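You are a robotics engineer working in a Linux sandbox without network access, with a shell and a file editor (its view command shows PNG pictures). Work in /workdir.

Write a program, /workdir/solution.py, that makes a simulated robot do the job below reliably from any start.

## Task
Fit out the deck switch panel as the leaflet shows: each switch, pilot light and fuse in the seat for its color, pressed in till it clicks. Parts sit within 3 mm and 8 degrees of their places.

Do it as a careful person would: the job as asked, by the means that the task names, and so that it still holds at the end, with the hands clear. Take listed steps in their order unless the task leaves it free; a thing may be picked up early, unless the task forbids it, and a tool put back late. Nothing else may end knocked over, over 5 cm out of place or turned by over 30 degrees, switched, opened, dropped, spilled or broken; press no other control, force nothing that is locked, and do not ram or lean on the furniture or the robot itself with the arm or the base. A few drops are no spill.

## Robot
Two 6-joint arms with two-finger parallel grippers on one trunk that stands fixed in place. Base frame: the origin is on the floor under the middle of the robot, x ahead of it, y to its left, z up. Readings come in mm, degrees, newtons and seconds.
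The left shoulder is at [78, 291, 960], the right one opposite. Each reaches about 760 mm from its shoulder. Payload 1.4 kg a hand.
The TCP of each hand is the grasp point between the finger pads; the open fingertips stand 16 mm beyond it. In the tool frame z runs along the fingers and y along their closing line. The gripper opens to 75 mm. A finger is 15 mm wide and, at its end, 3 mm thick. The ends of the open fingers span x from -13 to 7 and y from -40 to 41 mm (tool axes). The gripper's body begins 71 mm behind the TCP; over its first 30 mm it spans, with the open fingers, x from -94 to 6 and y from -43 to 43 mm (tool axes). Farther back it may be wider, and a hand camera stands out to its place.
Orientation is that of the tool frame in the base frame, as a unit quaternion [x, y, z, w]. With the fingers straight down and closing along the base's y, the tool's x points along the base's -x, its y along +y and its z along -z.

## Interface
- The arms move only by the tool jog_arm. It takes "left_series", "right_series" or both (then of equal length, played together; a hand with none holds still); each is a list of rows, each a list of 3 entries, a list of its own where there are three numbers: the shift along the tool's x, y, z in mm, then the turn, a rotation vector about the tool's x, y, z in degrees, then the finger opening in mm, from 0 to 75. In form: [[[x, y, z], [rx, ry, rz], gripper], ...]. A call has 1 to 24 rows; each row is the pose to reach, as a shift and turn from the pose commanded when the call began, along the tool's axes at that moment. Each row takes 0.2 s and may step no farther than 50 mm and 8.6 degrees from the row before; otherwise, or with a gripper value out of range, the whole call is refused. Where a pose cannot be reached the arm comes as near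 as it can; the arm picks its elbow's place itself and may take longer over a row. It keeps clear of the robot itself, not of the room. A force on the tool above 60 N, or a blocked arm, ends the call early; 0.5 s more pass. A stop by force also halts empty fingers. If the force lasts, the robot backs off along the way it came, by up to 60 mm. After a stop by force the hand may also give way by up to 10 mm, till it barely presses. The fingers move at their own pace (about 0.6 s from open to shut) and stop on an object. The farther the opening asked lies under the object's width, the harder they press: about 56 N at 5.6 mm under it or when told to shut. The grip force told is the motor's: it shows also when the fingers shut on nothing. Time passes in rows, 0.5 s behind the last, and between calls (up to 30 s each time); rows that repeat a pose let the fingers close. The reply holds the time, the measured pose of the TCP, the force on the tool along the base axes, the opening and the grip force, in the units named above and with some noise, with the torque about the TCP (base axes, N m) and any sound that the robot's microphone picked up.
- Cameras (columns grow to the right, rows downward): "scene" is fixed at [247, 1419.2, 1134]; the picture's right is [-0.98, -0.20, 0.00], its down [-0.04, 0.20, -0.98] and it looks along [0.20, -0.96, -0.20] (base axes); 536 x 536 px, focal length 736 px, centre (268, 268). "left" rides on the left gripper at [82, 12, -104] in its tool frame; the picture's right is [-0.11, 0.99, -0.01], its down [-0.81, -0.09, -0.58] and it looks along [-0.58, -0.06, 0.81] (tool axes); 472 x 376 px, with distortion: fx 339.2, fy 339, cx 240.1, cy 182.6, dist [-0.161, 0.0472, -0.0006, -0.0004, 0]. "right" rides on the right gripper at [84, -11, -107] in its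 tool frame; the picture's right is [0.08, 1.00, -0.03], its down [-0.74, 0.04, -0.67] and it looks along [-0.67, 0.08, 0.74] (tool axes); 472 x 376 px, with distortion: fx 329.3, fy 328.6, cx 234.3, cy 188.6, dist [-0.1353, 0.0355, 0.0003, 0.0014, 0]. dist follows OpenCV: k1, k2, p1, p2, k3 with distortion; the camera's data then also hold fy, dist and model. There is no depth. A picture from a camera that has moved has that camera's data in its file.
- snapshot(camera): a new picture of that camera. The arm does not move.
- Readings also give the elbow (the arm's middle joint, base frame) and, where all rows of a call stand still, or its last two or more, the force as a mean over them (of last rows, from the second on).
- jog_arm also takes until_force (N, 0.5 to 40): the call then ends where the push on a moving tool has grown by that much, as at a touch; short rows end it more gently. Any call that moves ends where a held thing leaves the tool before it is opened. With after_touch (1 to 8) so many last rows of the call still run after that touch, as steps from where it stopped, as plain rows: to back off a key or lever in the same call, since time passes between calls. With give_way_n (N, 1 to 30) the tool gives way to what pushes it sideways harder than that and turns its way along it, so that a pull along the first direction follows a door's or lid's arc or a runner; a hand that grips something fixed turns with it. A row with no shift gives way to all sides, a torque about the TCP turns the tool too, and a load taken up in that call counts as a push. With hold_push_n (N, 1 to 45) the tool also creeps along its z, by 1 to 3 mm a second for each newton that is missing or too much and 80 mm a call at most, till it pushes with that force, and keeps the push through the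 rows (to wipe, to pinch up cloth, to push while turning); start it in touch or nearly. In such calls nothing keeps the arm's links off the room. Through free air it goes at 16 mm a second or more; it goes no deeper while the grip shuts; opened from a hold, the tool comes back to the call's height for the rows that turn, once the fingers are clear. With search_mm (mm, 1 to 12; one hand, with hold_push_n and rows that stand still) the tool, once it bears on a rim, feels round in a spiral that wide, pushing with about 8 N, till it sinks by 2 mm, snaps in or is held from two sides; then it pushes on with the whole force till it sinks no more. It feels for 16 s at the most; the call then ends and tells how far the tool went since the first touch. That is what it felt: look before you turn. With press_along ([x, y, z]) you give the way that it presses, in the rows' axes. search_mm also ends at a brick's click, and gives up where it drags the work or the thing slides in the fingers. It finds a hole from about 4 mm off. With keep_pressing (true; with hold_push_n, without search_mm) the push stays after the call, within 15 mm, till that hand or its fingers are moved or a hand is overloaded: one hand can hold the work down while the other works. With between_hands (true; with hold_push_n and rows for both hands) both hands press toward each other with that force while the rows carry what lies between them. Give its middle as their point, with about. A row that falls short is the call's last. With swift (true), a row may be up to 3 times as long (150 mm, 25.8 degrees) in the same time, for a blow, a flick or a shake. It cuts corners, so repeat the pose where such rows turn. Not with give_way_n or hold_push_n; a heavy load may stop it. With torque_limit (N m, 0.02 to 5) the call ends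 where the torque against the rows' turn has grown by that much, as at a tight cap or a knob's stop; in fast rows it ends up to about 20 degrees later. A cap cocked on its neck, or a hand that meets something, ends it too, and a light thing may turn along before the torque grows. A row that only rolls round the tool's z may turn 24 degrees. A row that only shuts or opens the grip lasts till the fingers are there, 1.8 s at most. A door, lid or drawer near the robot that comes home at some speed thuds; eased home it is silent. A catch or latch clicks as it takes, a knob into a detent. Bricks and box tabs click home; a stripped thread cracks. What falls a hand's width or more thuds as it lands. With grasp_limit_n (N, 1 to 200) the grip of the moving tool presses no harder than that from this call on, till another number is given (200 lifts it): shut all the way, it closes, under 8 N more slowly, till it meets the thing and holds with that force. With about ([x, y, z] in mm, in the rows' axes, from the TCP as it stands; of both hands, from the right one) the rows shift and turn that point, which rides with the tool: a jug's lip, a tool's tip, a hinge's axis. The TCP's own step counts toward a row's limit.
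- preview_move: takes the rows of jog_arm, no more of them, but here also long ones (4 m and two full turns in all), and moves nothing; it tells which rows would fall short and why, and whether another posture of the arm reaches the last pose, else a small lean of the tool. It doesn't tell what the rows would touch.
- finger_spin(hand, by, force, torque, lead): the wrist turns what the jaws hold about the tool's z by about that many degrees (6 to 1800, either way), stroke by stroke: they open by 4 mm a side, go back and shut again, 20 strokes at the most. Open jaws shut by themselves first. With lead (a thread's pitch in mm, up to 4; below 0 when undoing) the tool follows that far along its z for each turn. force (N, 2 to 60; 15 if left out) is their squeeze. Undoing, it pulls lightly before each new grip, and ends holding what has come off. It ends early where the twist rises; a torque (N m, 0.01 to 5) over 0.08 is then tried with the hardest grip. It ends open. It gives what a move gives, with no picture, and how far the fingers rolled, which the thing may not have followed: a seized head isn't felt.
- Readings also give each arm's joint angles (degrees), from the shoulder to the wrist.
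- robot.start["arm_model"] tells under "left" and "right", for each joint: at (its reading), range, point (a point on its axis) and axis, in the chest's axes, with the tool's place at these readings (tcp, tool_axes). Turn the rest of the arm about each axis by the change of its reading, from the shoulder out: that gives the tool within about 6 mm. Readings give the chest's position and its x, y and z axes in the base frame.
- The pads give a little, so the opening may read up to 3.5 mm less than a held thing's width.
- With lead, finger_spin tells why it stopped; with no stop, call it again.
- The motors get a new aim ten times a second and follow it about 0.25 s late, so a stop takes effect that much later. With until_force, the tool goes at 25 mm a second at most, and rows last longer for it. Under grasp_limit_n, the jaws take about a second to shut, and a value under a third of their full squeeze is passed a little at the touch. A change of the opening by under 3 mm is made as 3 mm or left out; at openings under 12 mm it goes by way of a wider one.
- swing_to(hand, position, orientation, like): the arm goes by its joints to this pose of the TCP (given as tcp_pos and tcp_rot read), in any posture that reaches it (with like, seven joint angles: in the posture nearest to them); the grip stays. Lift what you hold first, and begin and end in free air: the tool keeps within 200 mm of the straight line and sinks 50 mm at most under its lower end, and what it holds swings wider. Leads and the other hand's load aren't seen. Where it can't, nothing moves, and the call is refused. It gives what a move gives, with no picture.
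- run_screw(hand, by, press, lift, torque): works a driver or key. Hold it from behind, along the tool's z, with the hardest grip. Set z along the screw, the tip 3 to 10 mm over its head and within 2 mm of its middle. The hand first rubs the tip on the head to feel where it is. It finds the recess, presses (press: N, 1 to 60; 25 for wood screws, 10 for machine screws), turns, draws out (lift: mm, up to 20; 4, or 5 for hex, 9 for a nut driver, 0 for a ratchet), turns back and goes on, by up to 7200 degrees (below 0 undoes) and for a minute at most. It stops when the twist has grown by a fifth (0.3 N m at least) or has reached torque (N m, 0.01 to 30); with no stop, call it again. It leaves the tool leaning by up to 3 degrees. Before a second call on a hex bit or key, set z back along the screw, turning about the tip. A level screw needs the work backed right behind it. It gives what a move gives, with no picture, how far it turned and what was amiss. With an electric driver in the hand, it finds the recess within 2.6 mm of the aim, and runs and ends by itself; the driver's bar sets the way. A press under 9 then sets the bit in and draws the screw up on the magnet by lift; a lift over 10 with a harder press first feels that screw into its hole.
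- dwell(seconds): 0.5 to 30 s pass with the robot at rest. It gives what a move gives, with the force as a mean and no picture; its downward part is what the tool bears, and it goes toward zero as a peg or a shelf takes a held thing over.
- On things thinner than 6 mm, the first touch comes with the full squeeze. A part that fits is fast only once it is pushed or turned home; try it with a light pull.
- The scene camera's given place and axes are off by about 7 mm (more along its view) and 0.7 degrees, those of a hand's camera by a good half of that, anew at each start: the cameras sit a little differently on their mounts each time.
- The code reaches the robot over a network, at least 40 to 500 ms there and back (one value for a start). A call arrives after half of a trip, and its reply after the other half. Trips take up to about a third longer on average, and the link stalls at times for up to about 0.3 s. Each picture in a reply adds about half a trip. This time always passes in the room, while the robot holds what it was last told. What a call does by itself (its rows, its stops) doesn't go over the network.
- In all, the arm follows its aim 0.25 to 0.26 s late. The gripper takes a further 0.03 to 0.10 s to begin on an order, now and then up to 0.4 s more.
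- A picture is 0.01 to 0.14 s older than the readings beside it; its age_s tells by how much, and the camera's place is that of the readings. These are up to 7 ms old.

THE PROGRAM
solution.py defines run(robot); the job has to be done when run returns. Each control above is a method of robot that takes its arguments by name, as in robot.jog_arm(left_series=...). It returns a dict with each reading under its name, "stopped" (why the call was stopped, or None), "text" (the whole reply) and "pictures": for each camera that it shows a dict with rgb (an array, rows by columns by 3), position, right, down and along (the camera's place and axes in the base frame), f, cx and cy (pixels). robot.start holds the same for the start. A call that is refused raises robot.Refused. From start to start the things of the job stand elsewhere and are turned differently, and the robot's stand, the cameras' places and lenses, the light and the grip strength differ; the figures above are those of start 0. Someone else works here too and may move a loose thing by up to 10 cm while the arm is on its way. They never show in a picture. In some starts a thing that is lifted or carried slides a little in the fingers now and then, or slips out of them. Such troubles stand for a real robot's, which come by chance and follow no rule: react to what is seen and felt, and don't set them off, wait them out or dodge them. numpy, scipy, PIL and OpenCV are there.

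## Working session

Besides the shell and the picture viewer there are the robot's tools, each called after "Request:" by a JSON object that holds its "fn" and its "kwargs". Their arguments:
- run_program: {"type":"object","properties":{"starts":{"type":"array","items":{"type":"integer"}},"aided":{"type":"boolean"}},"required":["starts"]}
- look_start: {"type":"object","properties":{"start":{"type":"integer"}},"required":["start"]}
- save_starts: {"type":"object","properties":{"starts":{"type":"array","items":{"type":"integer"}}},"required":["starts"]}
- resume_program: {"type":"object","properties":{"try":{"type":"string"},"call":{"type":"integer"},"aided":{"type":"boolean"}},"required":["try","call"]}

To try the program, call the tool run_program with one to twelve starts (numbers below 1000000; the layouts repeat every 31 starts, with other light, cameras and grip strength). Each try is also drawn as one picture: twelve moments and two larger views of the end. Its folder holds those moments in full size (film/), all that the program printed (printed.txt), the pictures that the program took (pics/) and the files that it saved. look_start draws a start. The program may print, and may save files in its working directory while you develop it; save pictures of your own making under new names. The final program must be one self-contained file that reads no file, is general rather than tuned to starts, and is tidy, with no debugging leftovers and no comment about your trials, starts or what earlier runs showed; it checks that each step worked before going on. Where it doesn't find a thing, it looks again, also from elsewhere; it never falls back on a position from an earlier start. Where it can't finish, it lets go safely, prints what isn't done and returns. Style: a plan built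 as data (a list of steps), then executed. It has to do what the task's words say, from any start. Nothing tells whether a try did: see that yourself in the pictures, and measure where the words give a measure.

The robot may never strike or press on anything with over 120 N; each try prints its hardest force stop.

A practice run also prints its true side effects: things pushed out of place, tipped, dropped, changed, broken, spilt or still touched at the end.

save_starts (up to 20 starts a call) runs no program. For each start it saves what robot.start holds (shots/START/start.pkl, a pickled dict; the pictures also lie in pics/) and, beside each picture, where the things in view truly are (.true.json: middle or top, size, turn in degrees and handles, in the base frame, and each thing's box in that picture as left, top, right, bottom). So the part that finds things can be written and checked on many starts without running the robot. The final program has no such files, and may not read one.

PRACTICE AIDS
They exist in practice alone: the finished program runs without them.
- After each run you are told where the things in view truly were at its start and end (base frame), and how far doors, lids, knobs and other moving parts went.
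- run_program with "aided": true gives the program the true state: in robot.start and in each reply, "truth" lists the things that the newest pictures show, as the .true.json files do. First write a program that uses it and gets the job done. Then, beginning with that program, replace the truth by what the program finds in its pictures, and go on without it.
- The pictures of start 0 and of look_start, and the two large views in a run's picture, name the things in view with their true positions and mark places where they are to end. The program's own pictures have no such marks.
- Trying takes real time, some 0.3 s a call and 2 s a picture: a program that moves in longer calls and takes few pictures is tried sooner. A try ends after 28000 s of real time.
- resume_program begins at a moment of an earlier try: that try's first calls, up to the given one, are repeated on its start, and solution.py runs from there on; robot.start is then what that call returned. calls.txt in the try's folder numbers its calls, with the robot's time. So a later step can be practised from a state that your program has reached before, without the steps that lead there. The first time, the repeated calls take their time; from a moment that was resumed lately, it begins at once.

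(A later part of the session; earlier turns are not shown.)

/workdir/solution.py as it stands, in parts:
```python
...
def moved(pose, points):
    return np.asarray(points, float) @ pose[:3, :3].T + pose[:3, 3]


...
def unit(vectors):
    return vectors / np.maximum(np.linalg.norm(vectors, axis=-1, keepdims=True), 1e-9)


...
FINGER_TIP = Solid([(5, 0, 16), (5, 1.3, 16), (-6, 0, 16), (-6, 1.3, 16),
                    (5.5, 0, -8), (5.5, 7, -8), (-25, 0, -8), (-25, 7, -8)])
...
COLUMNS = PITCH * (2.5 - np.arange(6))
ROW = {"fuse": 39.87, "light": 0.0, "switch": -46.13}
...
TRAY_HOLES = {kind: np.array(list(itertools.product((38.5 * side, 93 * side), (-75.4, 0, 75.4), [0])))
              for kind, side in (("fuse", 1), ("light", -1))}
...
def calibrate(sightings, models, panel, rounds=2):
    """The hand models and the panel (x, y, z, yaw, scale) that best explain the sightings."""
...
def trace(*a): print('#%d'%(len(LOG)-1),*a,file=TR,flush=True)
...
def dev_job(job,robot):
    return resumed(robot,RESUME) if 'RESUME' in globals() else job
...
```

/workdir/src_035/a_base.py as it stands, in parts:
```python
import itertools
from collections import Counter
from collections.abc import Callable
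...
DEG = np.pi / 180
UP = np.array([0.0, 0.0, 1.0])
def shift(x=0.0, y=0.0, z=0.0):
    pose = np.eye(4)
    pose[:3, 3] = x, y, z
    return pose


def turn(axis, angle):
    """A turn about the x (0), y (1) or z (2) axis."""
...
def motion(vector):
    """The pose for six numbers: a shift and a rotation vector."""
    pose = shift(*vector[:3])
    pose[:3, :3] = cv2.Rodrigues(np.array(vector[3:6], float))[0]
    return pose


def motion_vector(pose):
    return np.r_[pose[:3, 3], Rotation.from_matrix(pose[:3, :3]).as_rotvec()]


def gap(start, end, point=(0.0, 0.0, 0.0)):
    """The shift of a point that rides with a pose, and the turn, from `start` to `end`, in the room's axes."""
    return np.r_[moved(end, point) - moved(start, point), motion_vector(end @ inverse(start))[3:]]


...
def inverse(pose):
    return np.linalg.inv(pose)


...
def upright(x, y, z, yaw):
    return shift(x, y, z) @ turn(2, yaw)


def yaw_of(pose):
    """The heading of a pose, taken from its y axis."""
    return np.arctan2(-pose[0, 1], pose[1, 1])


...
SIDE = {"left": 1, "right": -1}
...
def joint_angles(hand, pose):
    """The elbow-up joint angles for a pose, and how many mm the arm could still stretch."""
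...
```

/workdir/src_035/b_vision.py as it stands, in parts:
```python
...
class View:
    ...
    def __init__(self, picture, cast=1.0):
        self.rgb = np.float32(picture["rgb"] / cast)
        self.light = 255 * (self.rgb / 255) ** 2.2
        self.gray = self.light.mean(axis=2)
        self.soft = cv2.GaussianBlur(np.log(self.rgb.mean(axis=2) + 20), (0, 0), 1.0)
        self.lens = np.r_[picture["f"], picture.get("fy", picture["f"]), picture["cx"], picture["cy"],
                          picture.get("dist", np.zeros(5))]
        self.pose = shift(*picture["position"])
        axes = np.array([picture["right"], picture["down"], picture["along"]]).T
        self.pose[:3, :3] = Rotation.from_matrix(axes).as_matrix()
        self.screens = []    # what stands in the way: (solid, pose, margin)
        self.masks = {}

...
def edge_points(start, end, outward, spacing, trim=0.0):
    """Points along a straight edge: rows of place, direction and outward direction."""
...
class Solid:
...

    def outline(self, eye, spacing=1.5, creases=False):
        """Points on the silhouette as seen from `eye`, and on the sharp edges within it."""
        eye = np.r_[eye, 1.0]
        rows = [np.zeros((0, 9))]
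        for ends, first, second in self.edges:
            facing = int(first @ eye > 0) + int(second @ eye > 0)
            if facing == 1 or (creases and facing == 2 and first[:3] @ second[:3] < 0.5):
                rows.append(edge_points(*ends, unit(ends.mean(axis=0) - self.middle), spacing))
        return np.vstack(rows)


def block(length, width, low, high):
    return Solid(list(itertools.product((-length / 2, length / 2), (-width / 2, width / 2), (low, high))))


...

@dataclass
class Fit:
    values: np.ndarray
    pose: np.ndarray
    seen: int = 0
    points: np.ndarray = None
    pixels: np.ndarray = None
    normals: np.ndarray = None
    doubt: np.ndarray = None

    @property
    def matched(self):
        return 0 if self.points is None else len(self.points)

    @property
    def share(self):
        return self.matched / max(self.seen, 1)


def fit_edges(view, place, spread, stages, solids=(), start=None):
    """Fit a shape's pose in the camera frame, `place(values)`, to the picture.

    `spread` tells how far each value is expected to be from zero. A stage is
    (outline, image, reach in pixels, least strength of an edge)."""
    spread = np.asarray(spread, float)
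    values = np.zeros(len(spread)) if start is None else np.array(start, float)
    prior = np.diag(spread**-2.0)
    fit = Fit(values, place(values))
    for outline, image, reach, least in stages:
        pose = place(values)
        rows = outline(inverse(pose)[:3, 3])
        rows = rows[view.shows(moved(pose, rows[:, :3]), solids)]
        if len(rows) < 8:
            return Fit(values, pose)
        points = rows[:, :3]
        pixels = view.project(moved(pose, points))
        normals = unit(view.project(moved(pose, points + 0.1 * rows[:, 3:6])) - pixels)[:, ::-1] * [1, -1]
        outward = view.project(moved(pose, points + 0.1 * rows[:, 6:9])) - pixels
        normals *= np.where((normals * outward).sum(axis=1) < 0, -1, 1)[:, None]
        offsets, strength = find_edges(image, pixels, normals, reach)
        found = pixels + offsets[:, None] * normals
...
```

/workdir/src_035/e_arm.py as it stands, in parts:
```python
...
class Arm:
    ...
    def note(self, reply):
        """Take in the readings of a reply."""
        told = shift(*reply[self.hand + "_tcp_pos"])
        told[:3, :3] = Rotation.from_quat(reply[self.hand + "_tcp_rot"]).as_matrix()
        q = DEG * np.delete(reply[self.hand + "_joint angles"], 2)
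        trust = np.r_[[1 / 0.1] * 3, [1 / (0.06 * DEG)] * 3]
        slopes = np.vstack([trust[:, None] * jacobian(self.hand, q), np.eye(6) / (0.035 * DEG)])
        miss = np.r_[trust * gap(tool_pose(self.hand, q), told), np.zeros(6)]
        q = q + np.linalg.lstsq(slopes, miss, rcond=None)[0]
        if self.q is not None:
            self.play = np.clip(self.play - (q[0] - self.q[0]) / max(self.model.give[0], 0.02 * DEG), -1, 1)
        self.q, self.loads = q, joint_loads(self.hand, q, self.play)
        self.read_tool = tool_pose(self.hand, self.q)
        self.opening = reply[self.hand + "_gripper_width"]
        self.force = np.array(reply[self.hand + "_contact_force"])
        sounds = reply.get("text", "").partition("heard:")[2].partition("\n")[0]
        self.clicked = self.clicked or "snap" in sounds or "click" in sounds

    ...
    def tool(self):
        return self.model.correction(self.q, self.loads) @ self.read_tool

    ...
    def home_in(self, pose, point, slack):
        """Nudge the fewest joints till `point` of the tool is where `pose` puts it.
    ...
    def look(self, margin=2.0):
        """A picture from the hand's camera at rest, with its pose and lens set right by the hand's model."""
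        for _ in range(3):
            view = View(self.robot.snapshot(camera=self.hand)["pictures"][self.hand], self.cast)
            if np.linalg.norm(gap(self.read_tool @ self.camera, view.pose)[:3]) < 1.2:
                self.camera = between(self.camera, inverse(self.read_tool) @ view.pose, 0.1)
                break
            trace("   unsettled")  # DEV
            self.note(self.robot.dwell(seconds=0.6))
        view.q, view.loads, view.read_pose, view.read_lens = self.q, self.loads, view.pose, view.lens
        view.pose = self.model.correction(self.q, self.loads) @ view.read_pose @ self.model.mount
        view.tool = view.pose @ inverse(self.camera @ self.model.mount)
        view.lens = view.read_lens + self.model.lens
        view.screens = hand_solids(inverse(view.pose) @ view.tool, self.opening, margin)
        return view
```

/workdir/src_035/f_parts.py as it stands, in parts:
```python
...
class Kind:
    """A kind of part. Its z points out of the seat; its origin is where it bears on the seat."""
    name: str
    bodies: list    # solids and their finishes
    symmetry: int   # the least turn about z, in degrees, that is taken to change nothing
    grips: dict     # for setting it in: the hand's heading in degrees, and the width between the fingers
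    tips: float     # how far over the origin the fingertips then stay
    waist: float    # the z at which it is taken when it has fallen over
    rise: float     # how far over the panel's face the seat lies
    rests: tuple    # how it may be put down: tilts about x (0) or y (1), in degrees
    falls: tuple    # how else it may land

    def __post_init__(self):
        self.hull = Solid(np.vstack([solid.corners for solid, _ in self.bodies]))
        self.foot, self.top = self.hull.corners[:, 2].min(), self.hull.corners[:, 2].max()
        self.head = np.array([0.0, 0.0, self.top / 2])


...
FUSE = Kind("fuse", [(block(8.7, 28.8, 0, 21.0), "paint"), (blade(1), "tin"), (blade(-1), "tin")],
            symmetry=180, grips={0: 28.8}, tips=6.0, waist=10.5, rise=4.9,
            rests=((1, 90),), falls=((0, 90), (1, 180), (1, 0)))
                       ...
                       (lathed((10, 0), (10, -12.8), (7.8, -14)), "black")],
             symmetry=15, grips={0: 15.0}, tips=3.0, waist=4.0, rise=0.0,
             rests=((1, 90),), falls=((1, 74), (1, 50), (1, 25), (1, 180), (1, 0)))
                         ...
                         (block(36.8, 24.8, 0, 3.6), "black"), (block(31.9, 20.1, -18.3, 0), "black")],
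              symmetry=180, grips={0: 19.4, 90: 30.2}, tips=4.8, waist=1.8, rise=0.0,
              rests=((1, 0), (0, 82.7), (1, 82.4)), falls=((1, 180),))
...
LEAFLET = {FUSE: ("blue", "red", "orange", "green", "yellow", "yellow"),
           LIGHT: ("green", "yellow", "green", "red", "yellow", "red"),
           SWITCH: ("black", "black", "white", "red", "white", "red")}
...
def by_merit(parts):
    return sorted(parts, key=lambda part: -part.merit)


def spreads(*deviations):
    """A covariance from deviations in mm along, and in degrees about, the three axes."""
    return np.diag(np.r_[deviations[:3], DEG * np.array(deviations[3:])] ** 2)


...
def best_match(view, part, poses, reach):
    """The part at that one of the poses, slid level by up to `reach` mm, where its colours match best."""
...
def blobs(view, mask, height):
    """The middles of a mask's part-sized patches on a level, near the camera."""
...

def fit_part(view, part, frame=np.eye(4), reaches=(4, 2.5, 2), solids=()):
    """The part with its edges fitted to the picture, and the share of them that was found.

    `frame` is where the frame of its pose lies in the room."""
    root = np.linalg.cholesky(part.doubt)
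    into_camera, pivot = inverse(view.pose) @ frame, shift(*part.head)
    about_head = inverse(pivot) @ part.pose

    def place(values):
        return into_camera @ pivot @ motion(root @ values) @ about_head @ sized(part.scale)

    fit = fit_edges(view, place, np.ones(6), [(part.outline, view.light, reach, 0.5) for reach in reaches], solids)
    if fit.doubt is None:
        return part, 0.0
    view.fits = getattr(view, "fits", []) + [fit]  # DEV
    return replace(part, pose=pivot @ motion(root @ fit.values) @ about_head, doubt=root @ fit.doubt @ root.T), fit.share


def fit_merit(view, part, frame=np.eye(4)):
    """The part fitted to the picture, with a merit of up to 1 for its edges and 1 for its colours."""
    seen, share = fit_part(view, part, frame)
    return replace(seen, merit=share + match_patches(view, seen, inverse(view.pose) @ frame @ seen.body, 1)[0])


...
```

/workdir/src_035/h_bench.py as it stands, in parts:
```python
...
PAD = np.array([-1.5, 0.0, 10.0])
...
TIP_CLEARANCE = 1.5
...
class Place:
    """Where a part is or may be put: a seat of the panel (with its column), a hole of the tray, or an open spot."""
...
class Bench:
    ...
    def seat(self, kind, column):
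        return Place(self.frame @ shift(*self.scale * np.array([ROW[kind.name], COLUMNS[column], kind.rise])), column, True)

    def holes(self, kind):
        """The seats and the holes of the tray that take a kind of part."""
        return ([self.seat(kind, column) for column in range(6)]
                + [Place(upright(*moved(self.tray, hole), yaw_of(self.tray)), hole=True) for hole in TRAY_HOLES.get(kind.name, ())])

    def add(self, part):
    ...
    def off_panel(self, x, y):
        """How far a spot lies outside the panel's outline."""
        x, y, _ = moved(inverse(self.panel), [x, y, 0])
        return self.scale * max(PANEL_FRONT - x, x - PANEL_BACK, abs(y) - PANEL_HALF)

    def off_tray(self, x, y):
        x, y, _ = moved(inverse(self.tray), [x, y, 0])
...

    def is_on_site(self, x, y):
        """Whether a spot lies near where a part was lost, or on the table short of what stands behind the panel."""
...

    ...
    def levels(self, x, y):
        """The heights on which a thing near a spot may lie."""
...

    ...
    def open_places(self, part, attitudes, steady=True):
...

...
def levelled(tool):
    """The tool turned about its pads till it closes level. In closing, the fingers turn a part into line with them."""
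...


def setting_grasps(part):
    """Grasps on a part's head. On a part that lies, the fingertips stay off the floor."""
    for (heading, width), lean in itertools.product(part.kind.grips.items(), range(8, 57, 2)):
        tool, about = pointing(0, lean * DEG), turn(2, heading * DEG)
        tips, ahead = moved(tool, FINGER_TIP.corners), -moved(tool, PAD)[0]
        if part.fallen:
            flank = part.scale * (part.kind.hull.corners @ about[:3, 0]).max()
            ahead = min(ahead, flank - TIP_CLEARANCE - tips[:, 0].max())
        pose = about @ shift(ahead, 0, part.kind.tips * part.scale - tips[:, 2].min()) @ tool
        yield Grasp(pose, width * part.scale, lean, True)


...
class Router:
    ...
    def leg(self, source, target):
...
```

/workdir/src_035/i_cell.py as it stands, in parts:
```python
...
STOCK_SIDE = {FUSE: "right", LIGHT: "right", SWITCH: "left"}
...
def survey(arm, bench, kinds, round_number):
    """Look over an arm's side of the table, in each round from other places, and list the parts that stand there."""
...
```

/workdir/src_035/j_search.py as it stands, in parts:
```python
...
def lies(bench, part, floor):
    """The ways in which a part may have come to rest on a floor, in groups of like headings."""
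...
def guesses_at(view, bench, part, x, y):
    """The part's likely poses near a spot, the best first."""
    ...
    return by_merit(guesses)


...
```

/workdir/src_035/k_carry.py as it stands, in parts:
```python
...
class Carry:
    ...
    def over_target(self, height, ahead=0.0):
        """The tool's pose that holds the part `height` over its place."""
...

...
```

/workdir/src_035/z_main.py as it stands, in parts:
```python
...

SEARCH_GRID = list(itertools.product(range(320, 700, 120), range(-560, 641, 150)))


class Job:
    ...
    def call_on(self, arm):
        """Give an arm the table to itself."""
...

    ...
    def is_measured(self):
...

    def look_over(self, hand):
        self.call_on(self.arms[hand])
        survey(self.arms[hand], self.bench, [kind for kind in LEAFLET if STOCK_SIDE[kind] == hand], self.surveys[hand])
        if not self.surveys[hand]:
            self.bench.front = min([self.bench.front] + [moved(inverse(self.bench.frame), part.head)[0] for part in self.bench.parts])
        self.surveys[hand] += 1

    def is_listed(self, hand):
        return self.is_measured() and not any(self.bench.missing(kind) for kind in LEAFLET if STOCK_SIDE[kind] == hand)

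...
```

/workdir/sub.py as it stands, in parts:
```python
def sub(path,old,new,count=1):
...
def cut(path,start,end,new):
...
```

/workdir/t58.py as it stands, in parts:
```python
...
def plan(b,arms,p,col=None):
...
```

```bash
cd /workdir && cat > ed1.py <<'E'
from sub import *
sub('f_parts.py','''    tips: float     # how far over the origin the fingertips then stay
''','''    tips: float     # how far over the origin the fingertips then stay
    wrap: float     # how far past its axis the middle of the pads then reaches
''')
sub('f_parts.py','tips=6.0, waist','tips=6.0, wrap=0.0, waist')
sub('f_parts.py','tips=3.0, waist','tips=3.0, wrap=2.3, waist')
sub('f_parts.py','tips=4.8, waist','tips=4.8, wrap=0.0, waist')
sub('h_bench.py','-moved(tool, PAD)[0]\n','part.kind.wrap - moved(tool, PAD)[0]\n')
sub('b_vision.py','solids=(), start=None):','solids=()):')
sub('b_vision.py','np.zeros(len(spread)) if start is None else np.array(start, float)','np.zeros(len(spread))')
cut('b_vision.py','    def outline(self, eye, spacing=1.5, creases=False):','def block(','''    def outline(self, eye, spacing=1.5):
        """Points on the silhouette as seen from `eye`."""
        eye = np.r_[eye, 1.0]
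        rows = [np.zeros((0, 9))]
        for ends, first, second in self.edges:
            if (first @ eye > 0) != (second @ eye > 0):
                rows.append(edge_points(*ends, unit(ends.mean(axis=0) - self.middle), spacing))
        return np.vstack(rows)


''')
sub('f_parts.py','def fit_part(view, part, frame=np.eye(4), reaches=(4, 2.5, 2), solids=()):','def fit_part(view, part, frame=np.eye(4)):')
sub('f_parts.py','for reach in reaches], solids)','for reach in (4, 2.5, 2)])')
sub('e_arm.py','''"_contact_force"])\n''','''"_contact_force"])  # DEV\n''')
E
python ed1.py; grep -n "self.hull\|\.hull\.\(neighbors\|equations\|simplices\|hull\)" src/*.py | head; python build.py final; awk 'length>120 {print FILENAME": "FNR": "length}' solution.py | wc -l;  grep -v '# DEV' src/*.py | awk -F: '{l=$0; sub(/^[^:]*:/,"",l); if (length(l)>120) print $1": "l}'
```

```text
src/b_vision.py:118:        self.hull = ConvexHull(self.corners)
src/b_vision.py:119:        self.planes = np.unique(self.hull.equations.round(6), axis=0)
src/b_vision.py:122:        for face, neighbours in enumerate(self.hull.neighbors):
src/b_vision.py:124:                first, second = self.hull.equations[[face, other]]
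src/b_vision.py:126:                    ends = self.corners[np.delete(self.hull.simplices[face], corner)]
src/f_parts.py:20:        self.hull = Solid(np.vstack([solid.corners for solid, _ in self.bodies]))
src/f_parts.py:21:        self.foot, self.top = self.hull.corners[:, 2].min(), self.hull.corners[:, 2].max()
1929 lines
27
src/f_parts.py:     return replace(part, pose=pivot @ motion(root @ fit.values) @ about_head, doubt=root @ fit.doubt @ root.T), fit.share
src/h_bench.py:         return Place(self.frame @ shift(*self.scale * np.array([ROW[kind.name], COLUMNS[column], kind.rise])), column, True)
src/h_bench.py:                 + [Place(upright(*moved(self.tray, hole), yaw_of(self.tray)), hole=True) for hole in TRAY_HOLES.get(kind.name, ())])
src/h_bench.py:         return list((Counter(LEAFLET[kind]) - Counter(part.colour for part in self.parts if part.kind is kind)).elements())
src/h_bench.py:             misses = [np.linalg.norm(moved(tray, TRAY_HOLES[part.kind.name]) - part.pose[:3, 3], axis=1) for part in parts]
src/h_bench.py:         height = self.panel[2, 3] if self.off_panel(x, y) < 0 else self.tray[2, 3] if self.off_tray(x, y) < 0 else self.table
src/h_bench.py:         covers = [view.cover(patch, pose, np.zeros(2), view.gray.shape[::-1]) for patch, pose in places if pose[2, 3] > 60]
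src/h_bench.py:         """Where a part may be put down on its way: in seats of another colour, which hold it loosely, or on the table."""
src/h_bench.py:         return seats + self.open_places(part, [turn(axis, tilt * DEG) for axis, tilt in kind.rests if part.fallen or not tilt])
src/h_bench.py:             tool[2, 3] += max(corners[:, 2].min() + TIP_CLEARANCE - moved(levelled(tool), FINGER_TIP.corners)[:, 2].min(), 0)
src/h_bench.py:         self.twists = np.array([turn(2, (angle + skew) * DEG) for angle in range(0, 360, part.kind.symmetry) for skew in skews])
src/h_bench.py:                     options.append((12 / (spare + 6) + joint_angles(arm.hand, tool)[0][5] ** 2 / 2 + 5 * roll, twist, tool))
src/h_bench.py:         tipped = [pose @ turn(axis, angle * DEG) for axis in range(3) for angle in (-65, 65) if abs(pose[2, axis]) < 0.6]
src/i_cell.py:                 models, panel = calibrate(sightings, {each.hand: each.model for each in arms}, panel, 2 + len(tints) // 12)
src/j_search.py:     guesses = [best_match(view, *lie, 24) for level in bench.levels(x, y) for lie in lies(bench, part, np.array([x, y, level]))]
src/j_search.py:     spots = [(x, y) for level in (bench.table, bench.tray[2, 3], bench.panel[2, 3]) for x, y in blobs(view, mask, level + 8)
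src/j_search.py:              if level in bench.levels(x, y) and bench.is_on_site(x, y) and np.linalg.norm(view.pose[:3, 3] - [x, y, level]) < 360]
src/j_search.py:     fits = [fit_merit(view, guess) for spot in spots for guess in guesses_at(view, bench, part, *spot)[:3] if guess.merit > 0.4]
src/k_carry.py:             guess = replace(part, pose=shift(*gap(part.pose, seat)[:2]) @ part.pose, doubt=spreads(0.3, 0.5, 1.5, 1, 1, 1.5))
src/k_carry.py:         seen = max((fit_merit(view, replace(guess, pose=upright(*guess.head + z * UP, yaw * DEG) @ shift(*-guess.head) @ guess.pose))
src/k_carry.py:         """The part in the tool's frame, if the fingers met it at this pose. They square it up, except in their plane."""
src/k_carry.py:         return replace(self.part, pose=motion(free * motion_vector(inverse(tool) @ self.at_part)) @ inverse(self.leg.grasp),
src/k_carry.py:             arm.home_in(self.over_target(self.depth + 3, ahead), moved(self.held.pose, -self.depth * UP), (0.6, 1.2, 1.5))
src/z_main.py:             self.bench.front = min([self.bench.front] + [moved(inverse(self.bench.frame), part.head)[0] for part in self.bench.parts])
src/z_main.py:         """The part to be moved toward a seat, and its next leg. One that has fallen goes before one that stands ready."""
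src/z_main.py:         return self.is_measured() and any(part.home and (part.kind, part.column) == (kind, column) for part in self.bench.parts)
src/z_main.py:             if not step.check(job, *step.arguments) and (job.is_measured() or step.action in (Job.measure, Job.clear_hands)):
```

```bash
cd /workdir && cat > ed2.py <<'E'
from sub import *
sub('a_base.py','import itertools\n','''"""Fit out the deck switch panel: fuses, then pilot lights, then switches, each pressed in till it clicks.

The job is a plan of steps, each with a check (make_plan). First both hands look at the empty panel from many
postures, which tells where the panel is and how the hands differ from their readings. Then the parts are found
with the hands' cameras. Each is routed to its seat, lowered into it under the camera's eye, and pressed with a
growing force till its click is heard. A part that has been moved or has slipped away is searched for and fetched.

Lengths are in mm, forces in newtons, and angles in radians unless they are said to be degrees.
"""

import itertools
''')
t=open('src/b_vision.py').read().replace('self.hull = ConvexHull','hull = ConvexHull').replace('self.hull.','hull.');open('src/b_vision.py','w').write(t)
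sub('b_vision.py','''        self.screens = []    # what stands in the way: (solid, pose, margin)
''','''        self.read_pose, self.read_lens = self.pose, self.lens
        self.q = self.loads = self.tool = None  # the state of the arm that took it
        self.screens = []                       # what stands in the way: (solid, pose, margin)
''')
sub('e_arm.py','view.q, view.loads, view.read_pose, view.read_lens = self.q, self.loads, view.pose, view.lens','view.q, view.loads = self.q, self.loads')
sub('f_parts.py','''    return replace(part, pose=pivot @ motion(root @ fit.values) @ about_head, doubt=root @ fit.doubt @ root.T), fit.share
''','''    pose = pivot @ motion(root @ fit.values) @ about_head
    return replace(part, pose=pose, doubt=root @ fit.doubt @ root.T), fit.share
''')
sub('h_bench.py','''        return Place(self.frame @ shift(*self.scale * np.array([ROW[kind.name], COLUMNS[column], kind.rise])), column, True)
''','''        middle = self.scale * np.array([ROW[kind.name], COLUMNS[column], kind.rise])
        return Place(self.frame @ shift(*middle), column, hole=True)
''')
sub('h_bench.py','''        return ([self.seat(kind, column) for column in range(6)]
                + [Place(upright(*moved(self.tray, hole), yaw_of(self.tray)), hole=True) for hole in TRAY_HOLES.get(kind.name, ())])
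''','''        in_tray = [upright(*moved(self.tray, hole), yaw_of(self.tray)) for hole in TRAY_HOLES.get(kind.name, ())]
        return [self.seat(kind, column) for column in range(6)] + [Place(pose, hole=True) for pose in in_tray]
''')
sub('h_bench.py','''        return list((Counter(LEAFLET[kind]) - Counter(part.colour for part in self.parts if part.kind is kind)).elements())
''','''        known = Counter(part.colour for part in self.parts if part.kind is kind)
        return list((Counter(LEAFLET[kind]) - known).elements())
''')
sub('h_bench.py','''part.pose[:3, 3], axis=1) for part in parts]
''','''part.pose[:3, 3], axis=1)
                      for part in parts]
''')
sub('h_bench.py','''        height = self.panel[2, 3] if self.off_panel(x, y) < 0 else self.tray[2, 3] if self.off_tray(x, y) < 0 else self.table
        return np.array([x, y, height])
''','''        if self.off_panel(x, y) < 0:
            return np.array([x, y, self.panel[2, 3]])
        return np.array([x, y, self.tray[2, 3] if self.off_tray(x, y) < 0 else self.table])
''')
sub('h_bench.py','''view.gray.shape[::-1]) for patch, pose in places if pose[2, 3] > 60]''','''view.gray.shape[::-1])
                  for patch, pose in places if pose[2, 3] > 60]''')
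sub('h_bench.py','"""Where a part may be put down on its way: in seats of another colour, which hold it loosely, or on the table."""','"""Where a part may be put down on its way: loosely in a seat of another colour, or on the table."""')
sub('h_bench.py','''        return seats + self.open_places(part, [turn(axis, tilt * DEG) for axis, tilt in kind.rests if part.fallen or not tilt])
''','''        attitudes = [turn(axis, tilt * DEG) for axis, tilt in kind.rests if part.fallen or not tilt]
        return seats + self.open_places(part, attitudes)
''')
sub('h_bench.py','''            tool[2, 3] += max(corners[:, 2].min() + TIP_CLEARANCE - moved(levelled(tool), FINGER_TIP.corners)[:, 2].min(), 0)
''','''            tips = moved(levelled(tool), FINGER_TIP.corners)
            tool[2, 3] += max(corners[:, 2].min() + TIP_CLEARANCE - tips[:, 2].min(), 0)
''')
sub('h_bench.py','''(angle + skew) * DEG) for angle in range(0, 360, part.kind.symmetry) for skew in skews])''','''(angle + skew) * DEG)
                                for angle in range(0, 360, part.kind.symmetry) for skew in skews])''')
sub('h_bench.py','''                    options.append((12 / (spare + 6) + joint_angles(arm.hand, tool)[0][5] ** 2 / 2 + 5 * roll, twist, tool))
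''','''                    wrist = joint_angles(arm.hand, tool)[0][5]
                    options.append((12 / (spare + 6) + wrist**2 / 2 + 5 * roll, twist, tool))
''')
sub('h_bench.py','''angle * DEG) for axis in range(3) for angle in (-65, 65) if abs(pose[2, axis]) < 0.6]''','''angle * DEG)
                  for axis in range(3) for angle in (-65, 65) if abs(pose[2, axis]) < 0.6]''')
sub('i_cell.py','''                models, panel = calibrate(sightings, {each.hand: each.model for each in arms}, panel, 2 + len(tints) // 12)
''','''                models = {each.hand: each.model for each in arms}
                models, panel = calibrate(sightings, models, panel, 2 + len(tints) // 12)
''')
sub('j_search.py','''    guesses = [best_match(view, *lie, 24) for level in bench.levels(x, y) for lie in lies(bench, part, np.array([x, y, level]))]
    return by_merit(guesses)
''','''    return by_merit(best_match(view, *lie, 24)
                    for level in bench.levels(x, y) for lie in lies(bench, part, np.array([x, y, level])))
''')
sub('j_search.py','''    spots = [(x, y) for level in (bench.table, bench.tray[2, 3], bench.panel[2, 3]) for x, y in blobs(view, mask, level + 8)
             if level in bench.levels(x, y) and bench.is_on_site(x, y) and np.linalg.norm(view.pose[:3, 3] - [x, y, level]) < 360]
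    fits = [fit_merit(view, guess) for spot in spots for guess in guesses_at(view, bench, part, *spot)[:3] if guess.merit > 0.4]
''','''    spots = [(x, y) for level in (bench.table, bench.tray[2, 3], bench.panel[2, 3])
             for x, y in blobs(view, mask, level + 8)
             if level in bench.levels(x, y) and bench.is_on_site(x, y)
             and np.linalg.norm(view.pose[:3, 3] - [x, y, level]) < 360]
    fits = [fit_merit(view, guess)
            for spot in spots for guess in guesses_at(view, bench, part, *spot)[:3] if guess.merit > 0.4]
''')
sub('k_carry.py','''            guess = replace(part, pose=shift(*gap(part.pose, seat)[:2]) @ part.pose, doubt=spreads(0.3, 0.5, 1.5, 1, 1, 1.5))
''','''            guess = replace(part, pose=shift(*gap(part.pose, seat)[:2]) @ part.pose,
                            doubt=spreads(0.3, 0.5, 1.5, 1, 1, 1.5))
''')
sub('k_carry.py','''        seen = max((fit_merit(view, replace(guess, pose=upright(*guess.head + z * UP, yaw * DEG) @ shift(*-guess.head) @ guess.pose))
                    for z, yaw in changes), key=lambda fitted: fitted.merit)
''','''        poses = [upright(*guess.head + z * UP, yaw * DEG) @ shift(*-guess.head) @ guess.pose for z, yaw in changes]
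        seen = by_merit(fit_merit(view, replace(guess, pose=pose)) for pose in poses)[0]
''')
sub('k_carry.py','''"""The part in the tool's frame, if the fingers met it at this pose. They square it up, except in their plane."""''','''"""The part in the tool's frame, if the fingers met it at this pose and squared it up between them."""''')
sub('k_carry.py','''        return replace(self.part, pose=motion(free * motion_vector(inverse(tool) @ self.at_part)) @ inverse(self.leg.grasp),
                       doubt=into_tool @ self.part.doubt @ into_tool.T + spreads(0.3, 0.5, 0.3, 0.5, 1, 0.5))
''','''        pose = motion(free * motion_vector(inverse(tool) @ self.at_part)) @ inverse(self.leg.grasp)
        doubt = into_tool @ self.part.doubt @ into_tool.T + spreads(0.3, 0.5, 0.3, 0.5, 1, 0.5)
        return replace(self.part, pose=pose, doubt=doubt)
''')
sub('k_carry.py','''            arm.home_in(self.over_target(self.depth + 3, ahead), moved(self.held.pose, -self.depth * UP), (0.6, 1.2, 1.5))
''','''            foot = moved(self.held.pose, -self.depth * UP)
            arm.home_in(self.over_target(self.depth + 3, ahead), foot, (0.6, 1.2, 1.5))
''')
cut('z_main.py','    def look_over(self, hand):','    def is_listed','''    def look_over(self, hand):
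        arm, bench = self.arms[hand], self.bench
        self.call_on(arm)
        survey(arm, bench, [kind for kind in LEAFLET if STOCK_SIDE[kind] == hand], self.surveys[hand])
        if not self.surveys[hand]:
            bench.front = min([bench.front] + [moved(inverse(bench.frame), part.head)[0] for part in bench.parts])
        self.surveys[hand] += 1

''')
sub('z_main.py','"""The part to be moved toward a seat, and its next leg. One that has fallen goes before one that stands ready."""','"""The part to be moved toward a seat, and its next leg. One that has fallen goes first."""')
sub('z_main.py','''        return self.is_measured() and any(part.home and (part.kind, part.column) == (kind, column) for part in self.bench.parts)
''','''        return self.is_measured() and any(part.home and (part.kind, part.column) == (kind, column)
                                          for part in self.bench.parts)
''')
cut('z_main.py','@dataclass\nclass Step:',None,'''@dataclass
class Step:
    title: str
    action: Callable
    check: Callable
    arguments: tuple = ()
    needs_panel: bool = True

    def is_done(self, job):
        return self.check(job, *self.arguments)

    def attempt(self, job):
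        if self.is_done(job) or (self.needs_panel and not job.is_measured()):
            return
        try:
            self.action(job, *self.arguments)
        except (Setback, ValueError, cv2.error) as trouble:
            trace("!! STEP", traceback.format_exc()[-600:])  # DEV
            print(f"{self.title}: {trouble}")


def make_plan():
    """The stages of the job in their order, each a list of steps."""
    return [[Step("find the panel", Job.measure, Job.is_measured, needs_panel=False)],
            [Step(f"find the parts on the {hand}", Job.look_over, Job.is_listed, (hand,)) for hand in SIDE],
            *([Step(f"{colour} {kind.name} in seat {column + 1}", Job.fill, Job.is_filled, (kind, column))
               for column, colour in enumerate(colours)] for kind, colours in LEAFLET.items()),
            [Step("take the hands clear", Job.clear_hands, Job.are_hands_clear, needs_panel=False)]]


def run(robot):
    """Carry out the plan. Within a stage, a step that has failed is tried again after the others."""
    job = Job(robot)
    job = dev_job(job, robot)  # DEV
    for stage in make_plan():
        for step in stage * ROUNDS:
            step.attempt(job)
        for step in stage:
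            if not step.is_done(job):
                print("not done:", step.title)


''')
sub('z_main.py','range(-560, 641, 150)))\n','range(-560, 641, 150)))\nROUNDS = 3\n')
E
python ed2.py; python build.py final;  awk 'length>120 {print FNR": "length}' solution.py; python build.py; python -c "
import os;os.makedirs('/tmp/x',exist_ok=True);os.chdir('/tmp/x');exec(open('/workdir/solution.py').read());print(len(make_plan()))"
```

```text
1971 lines
2056 lines
6
```

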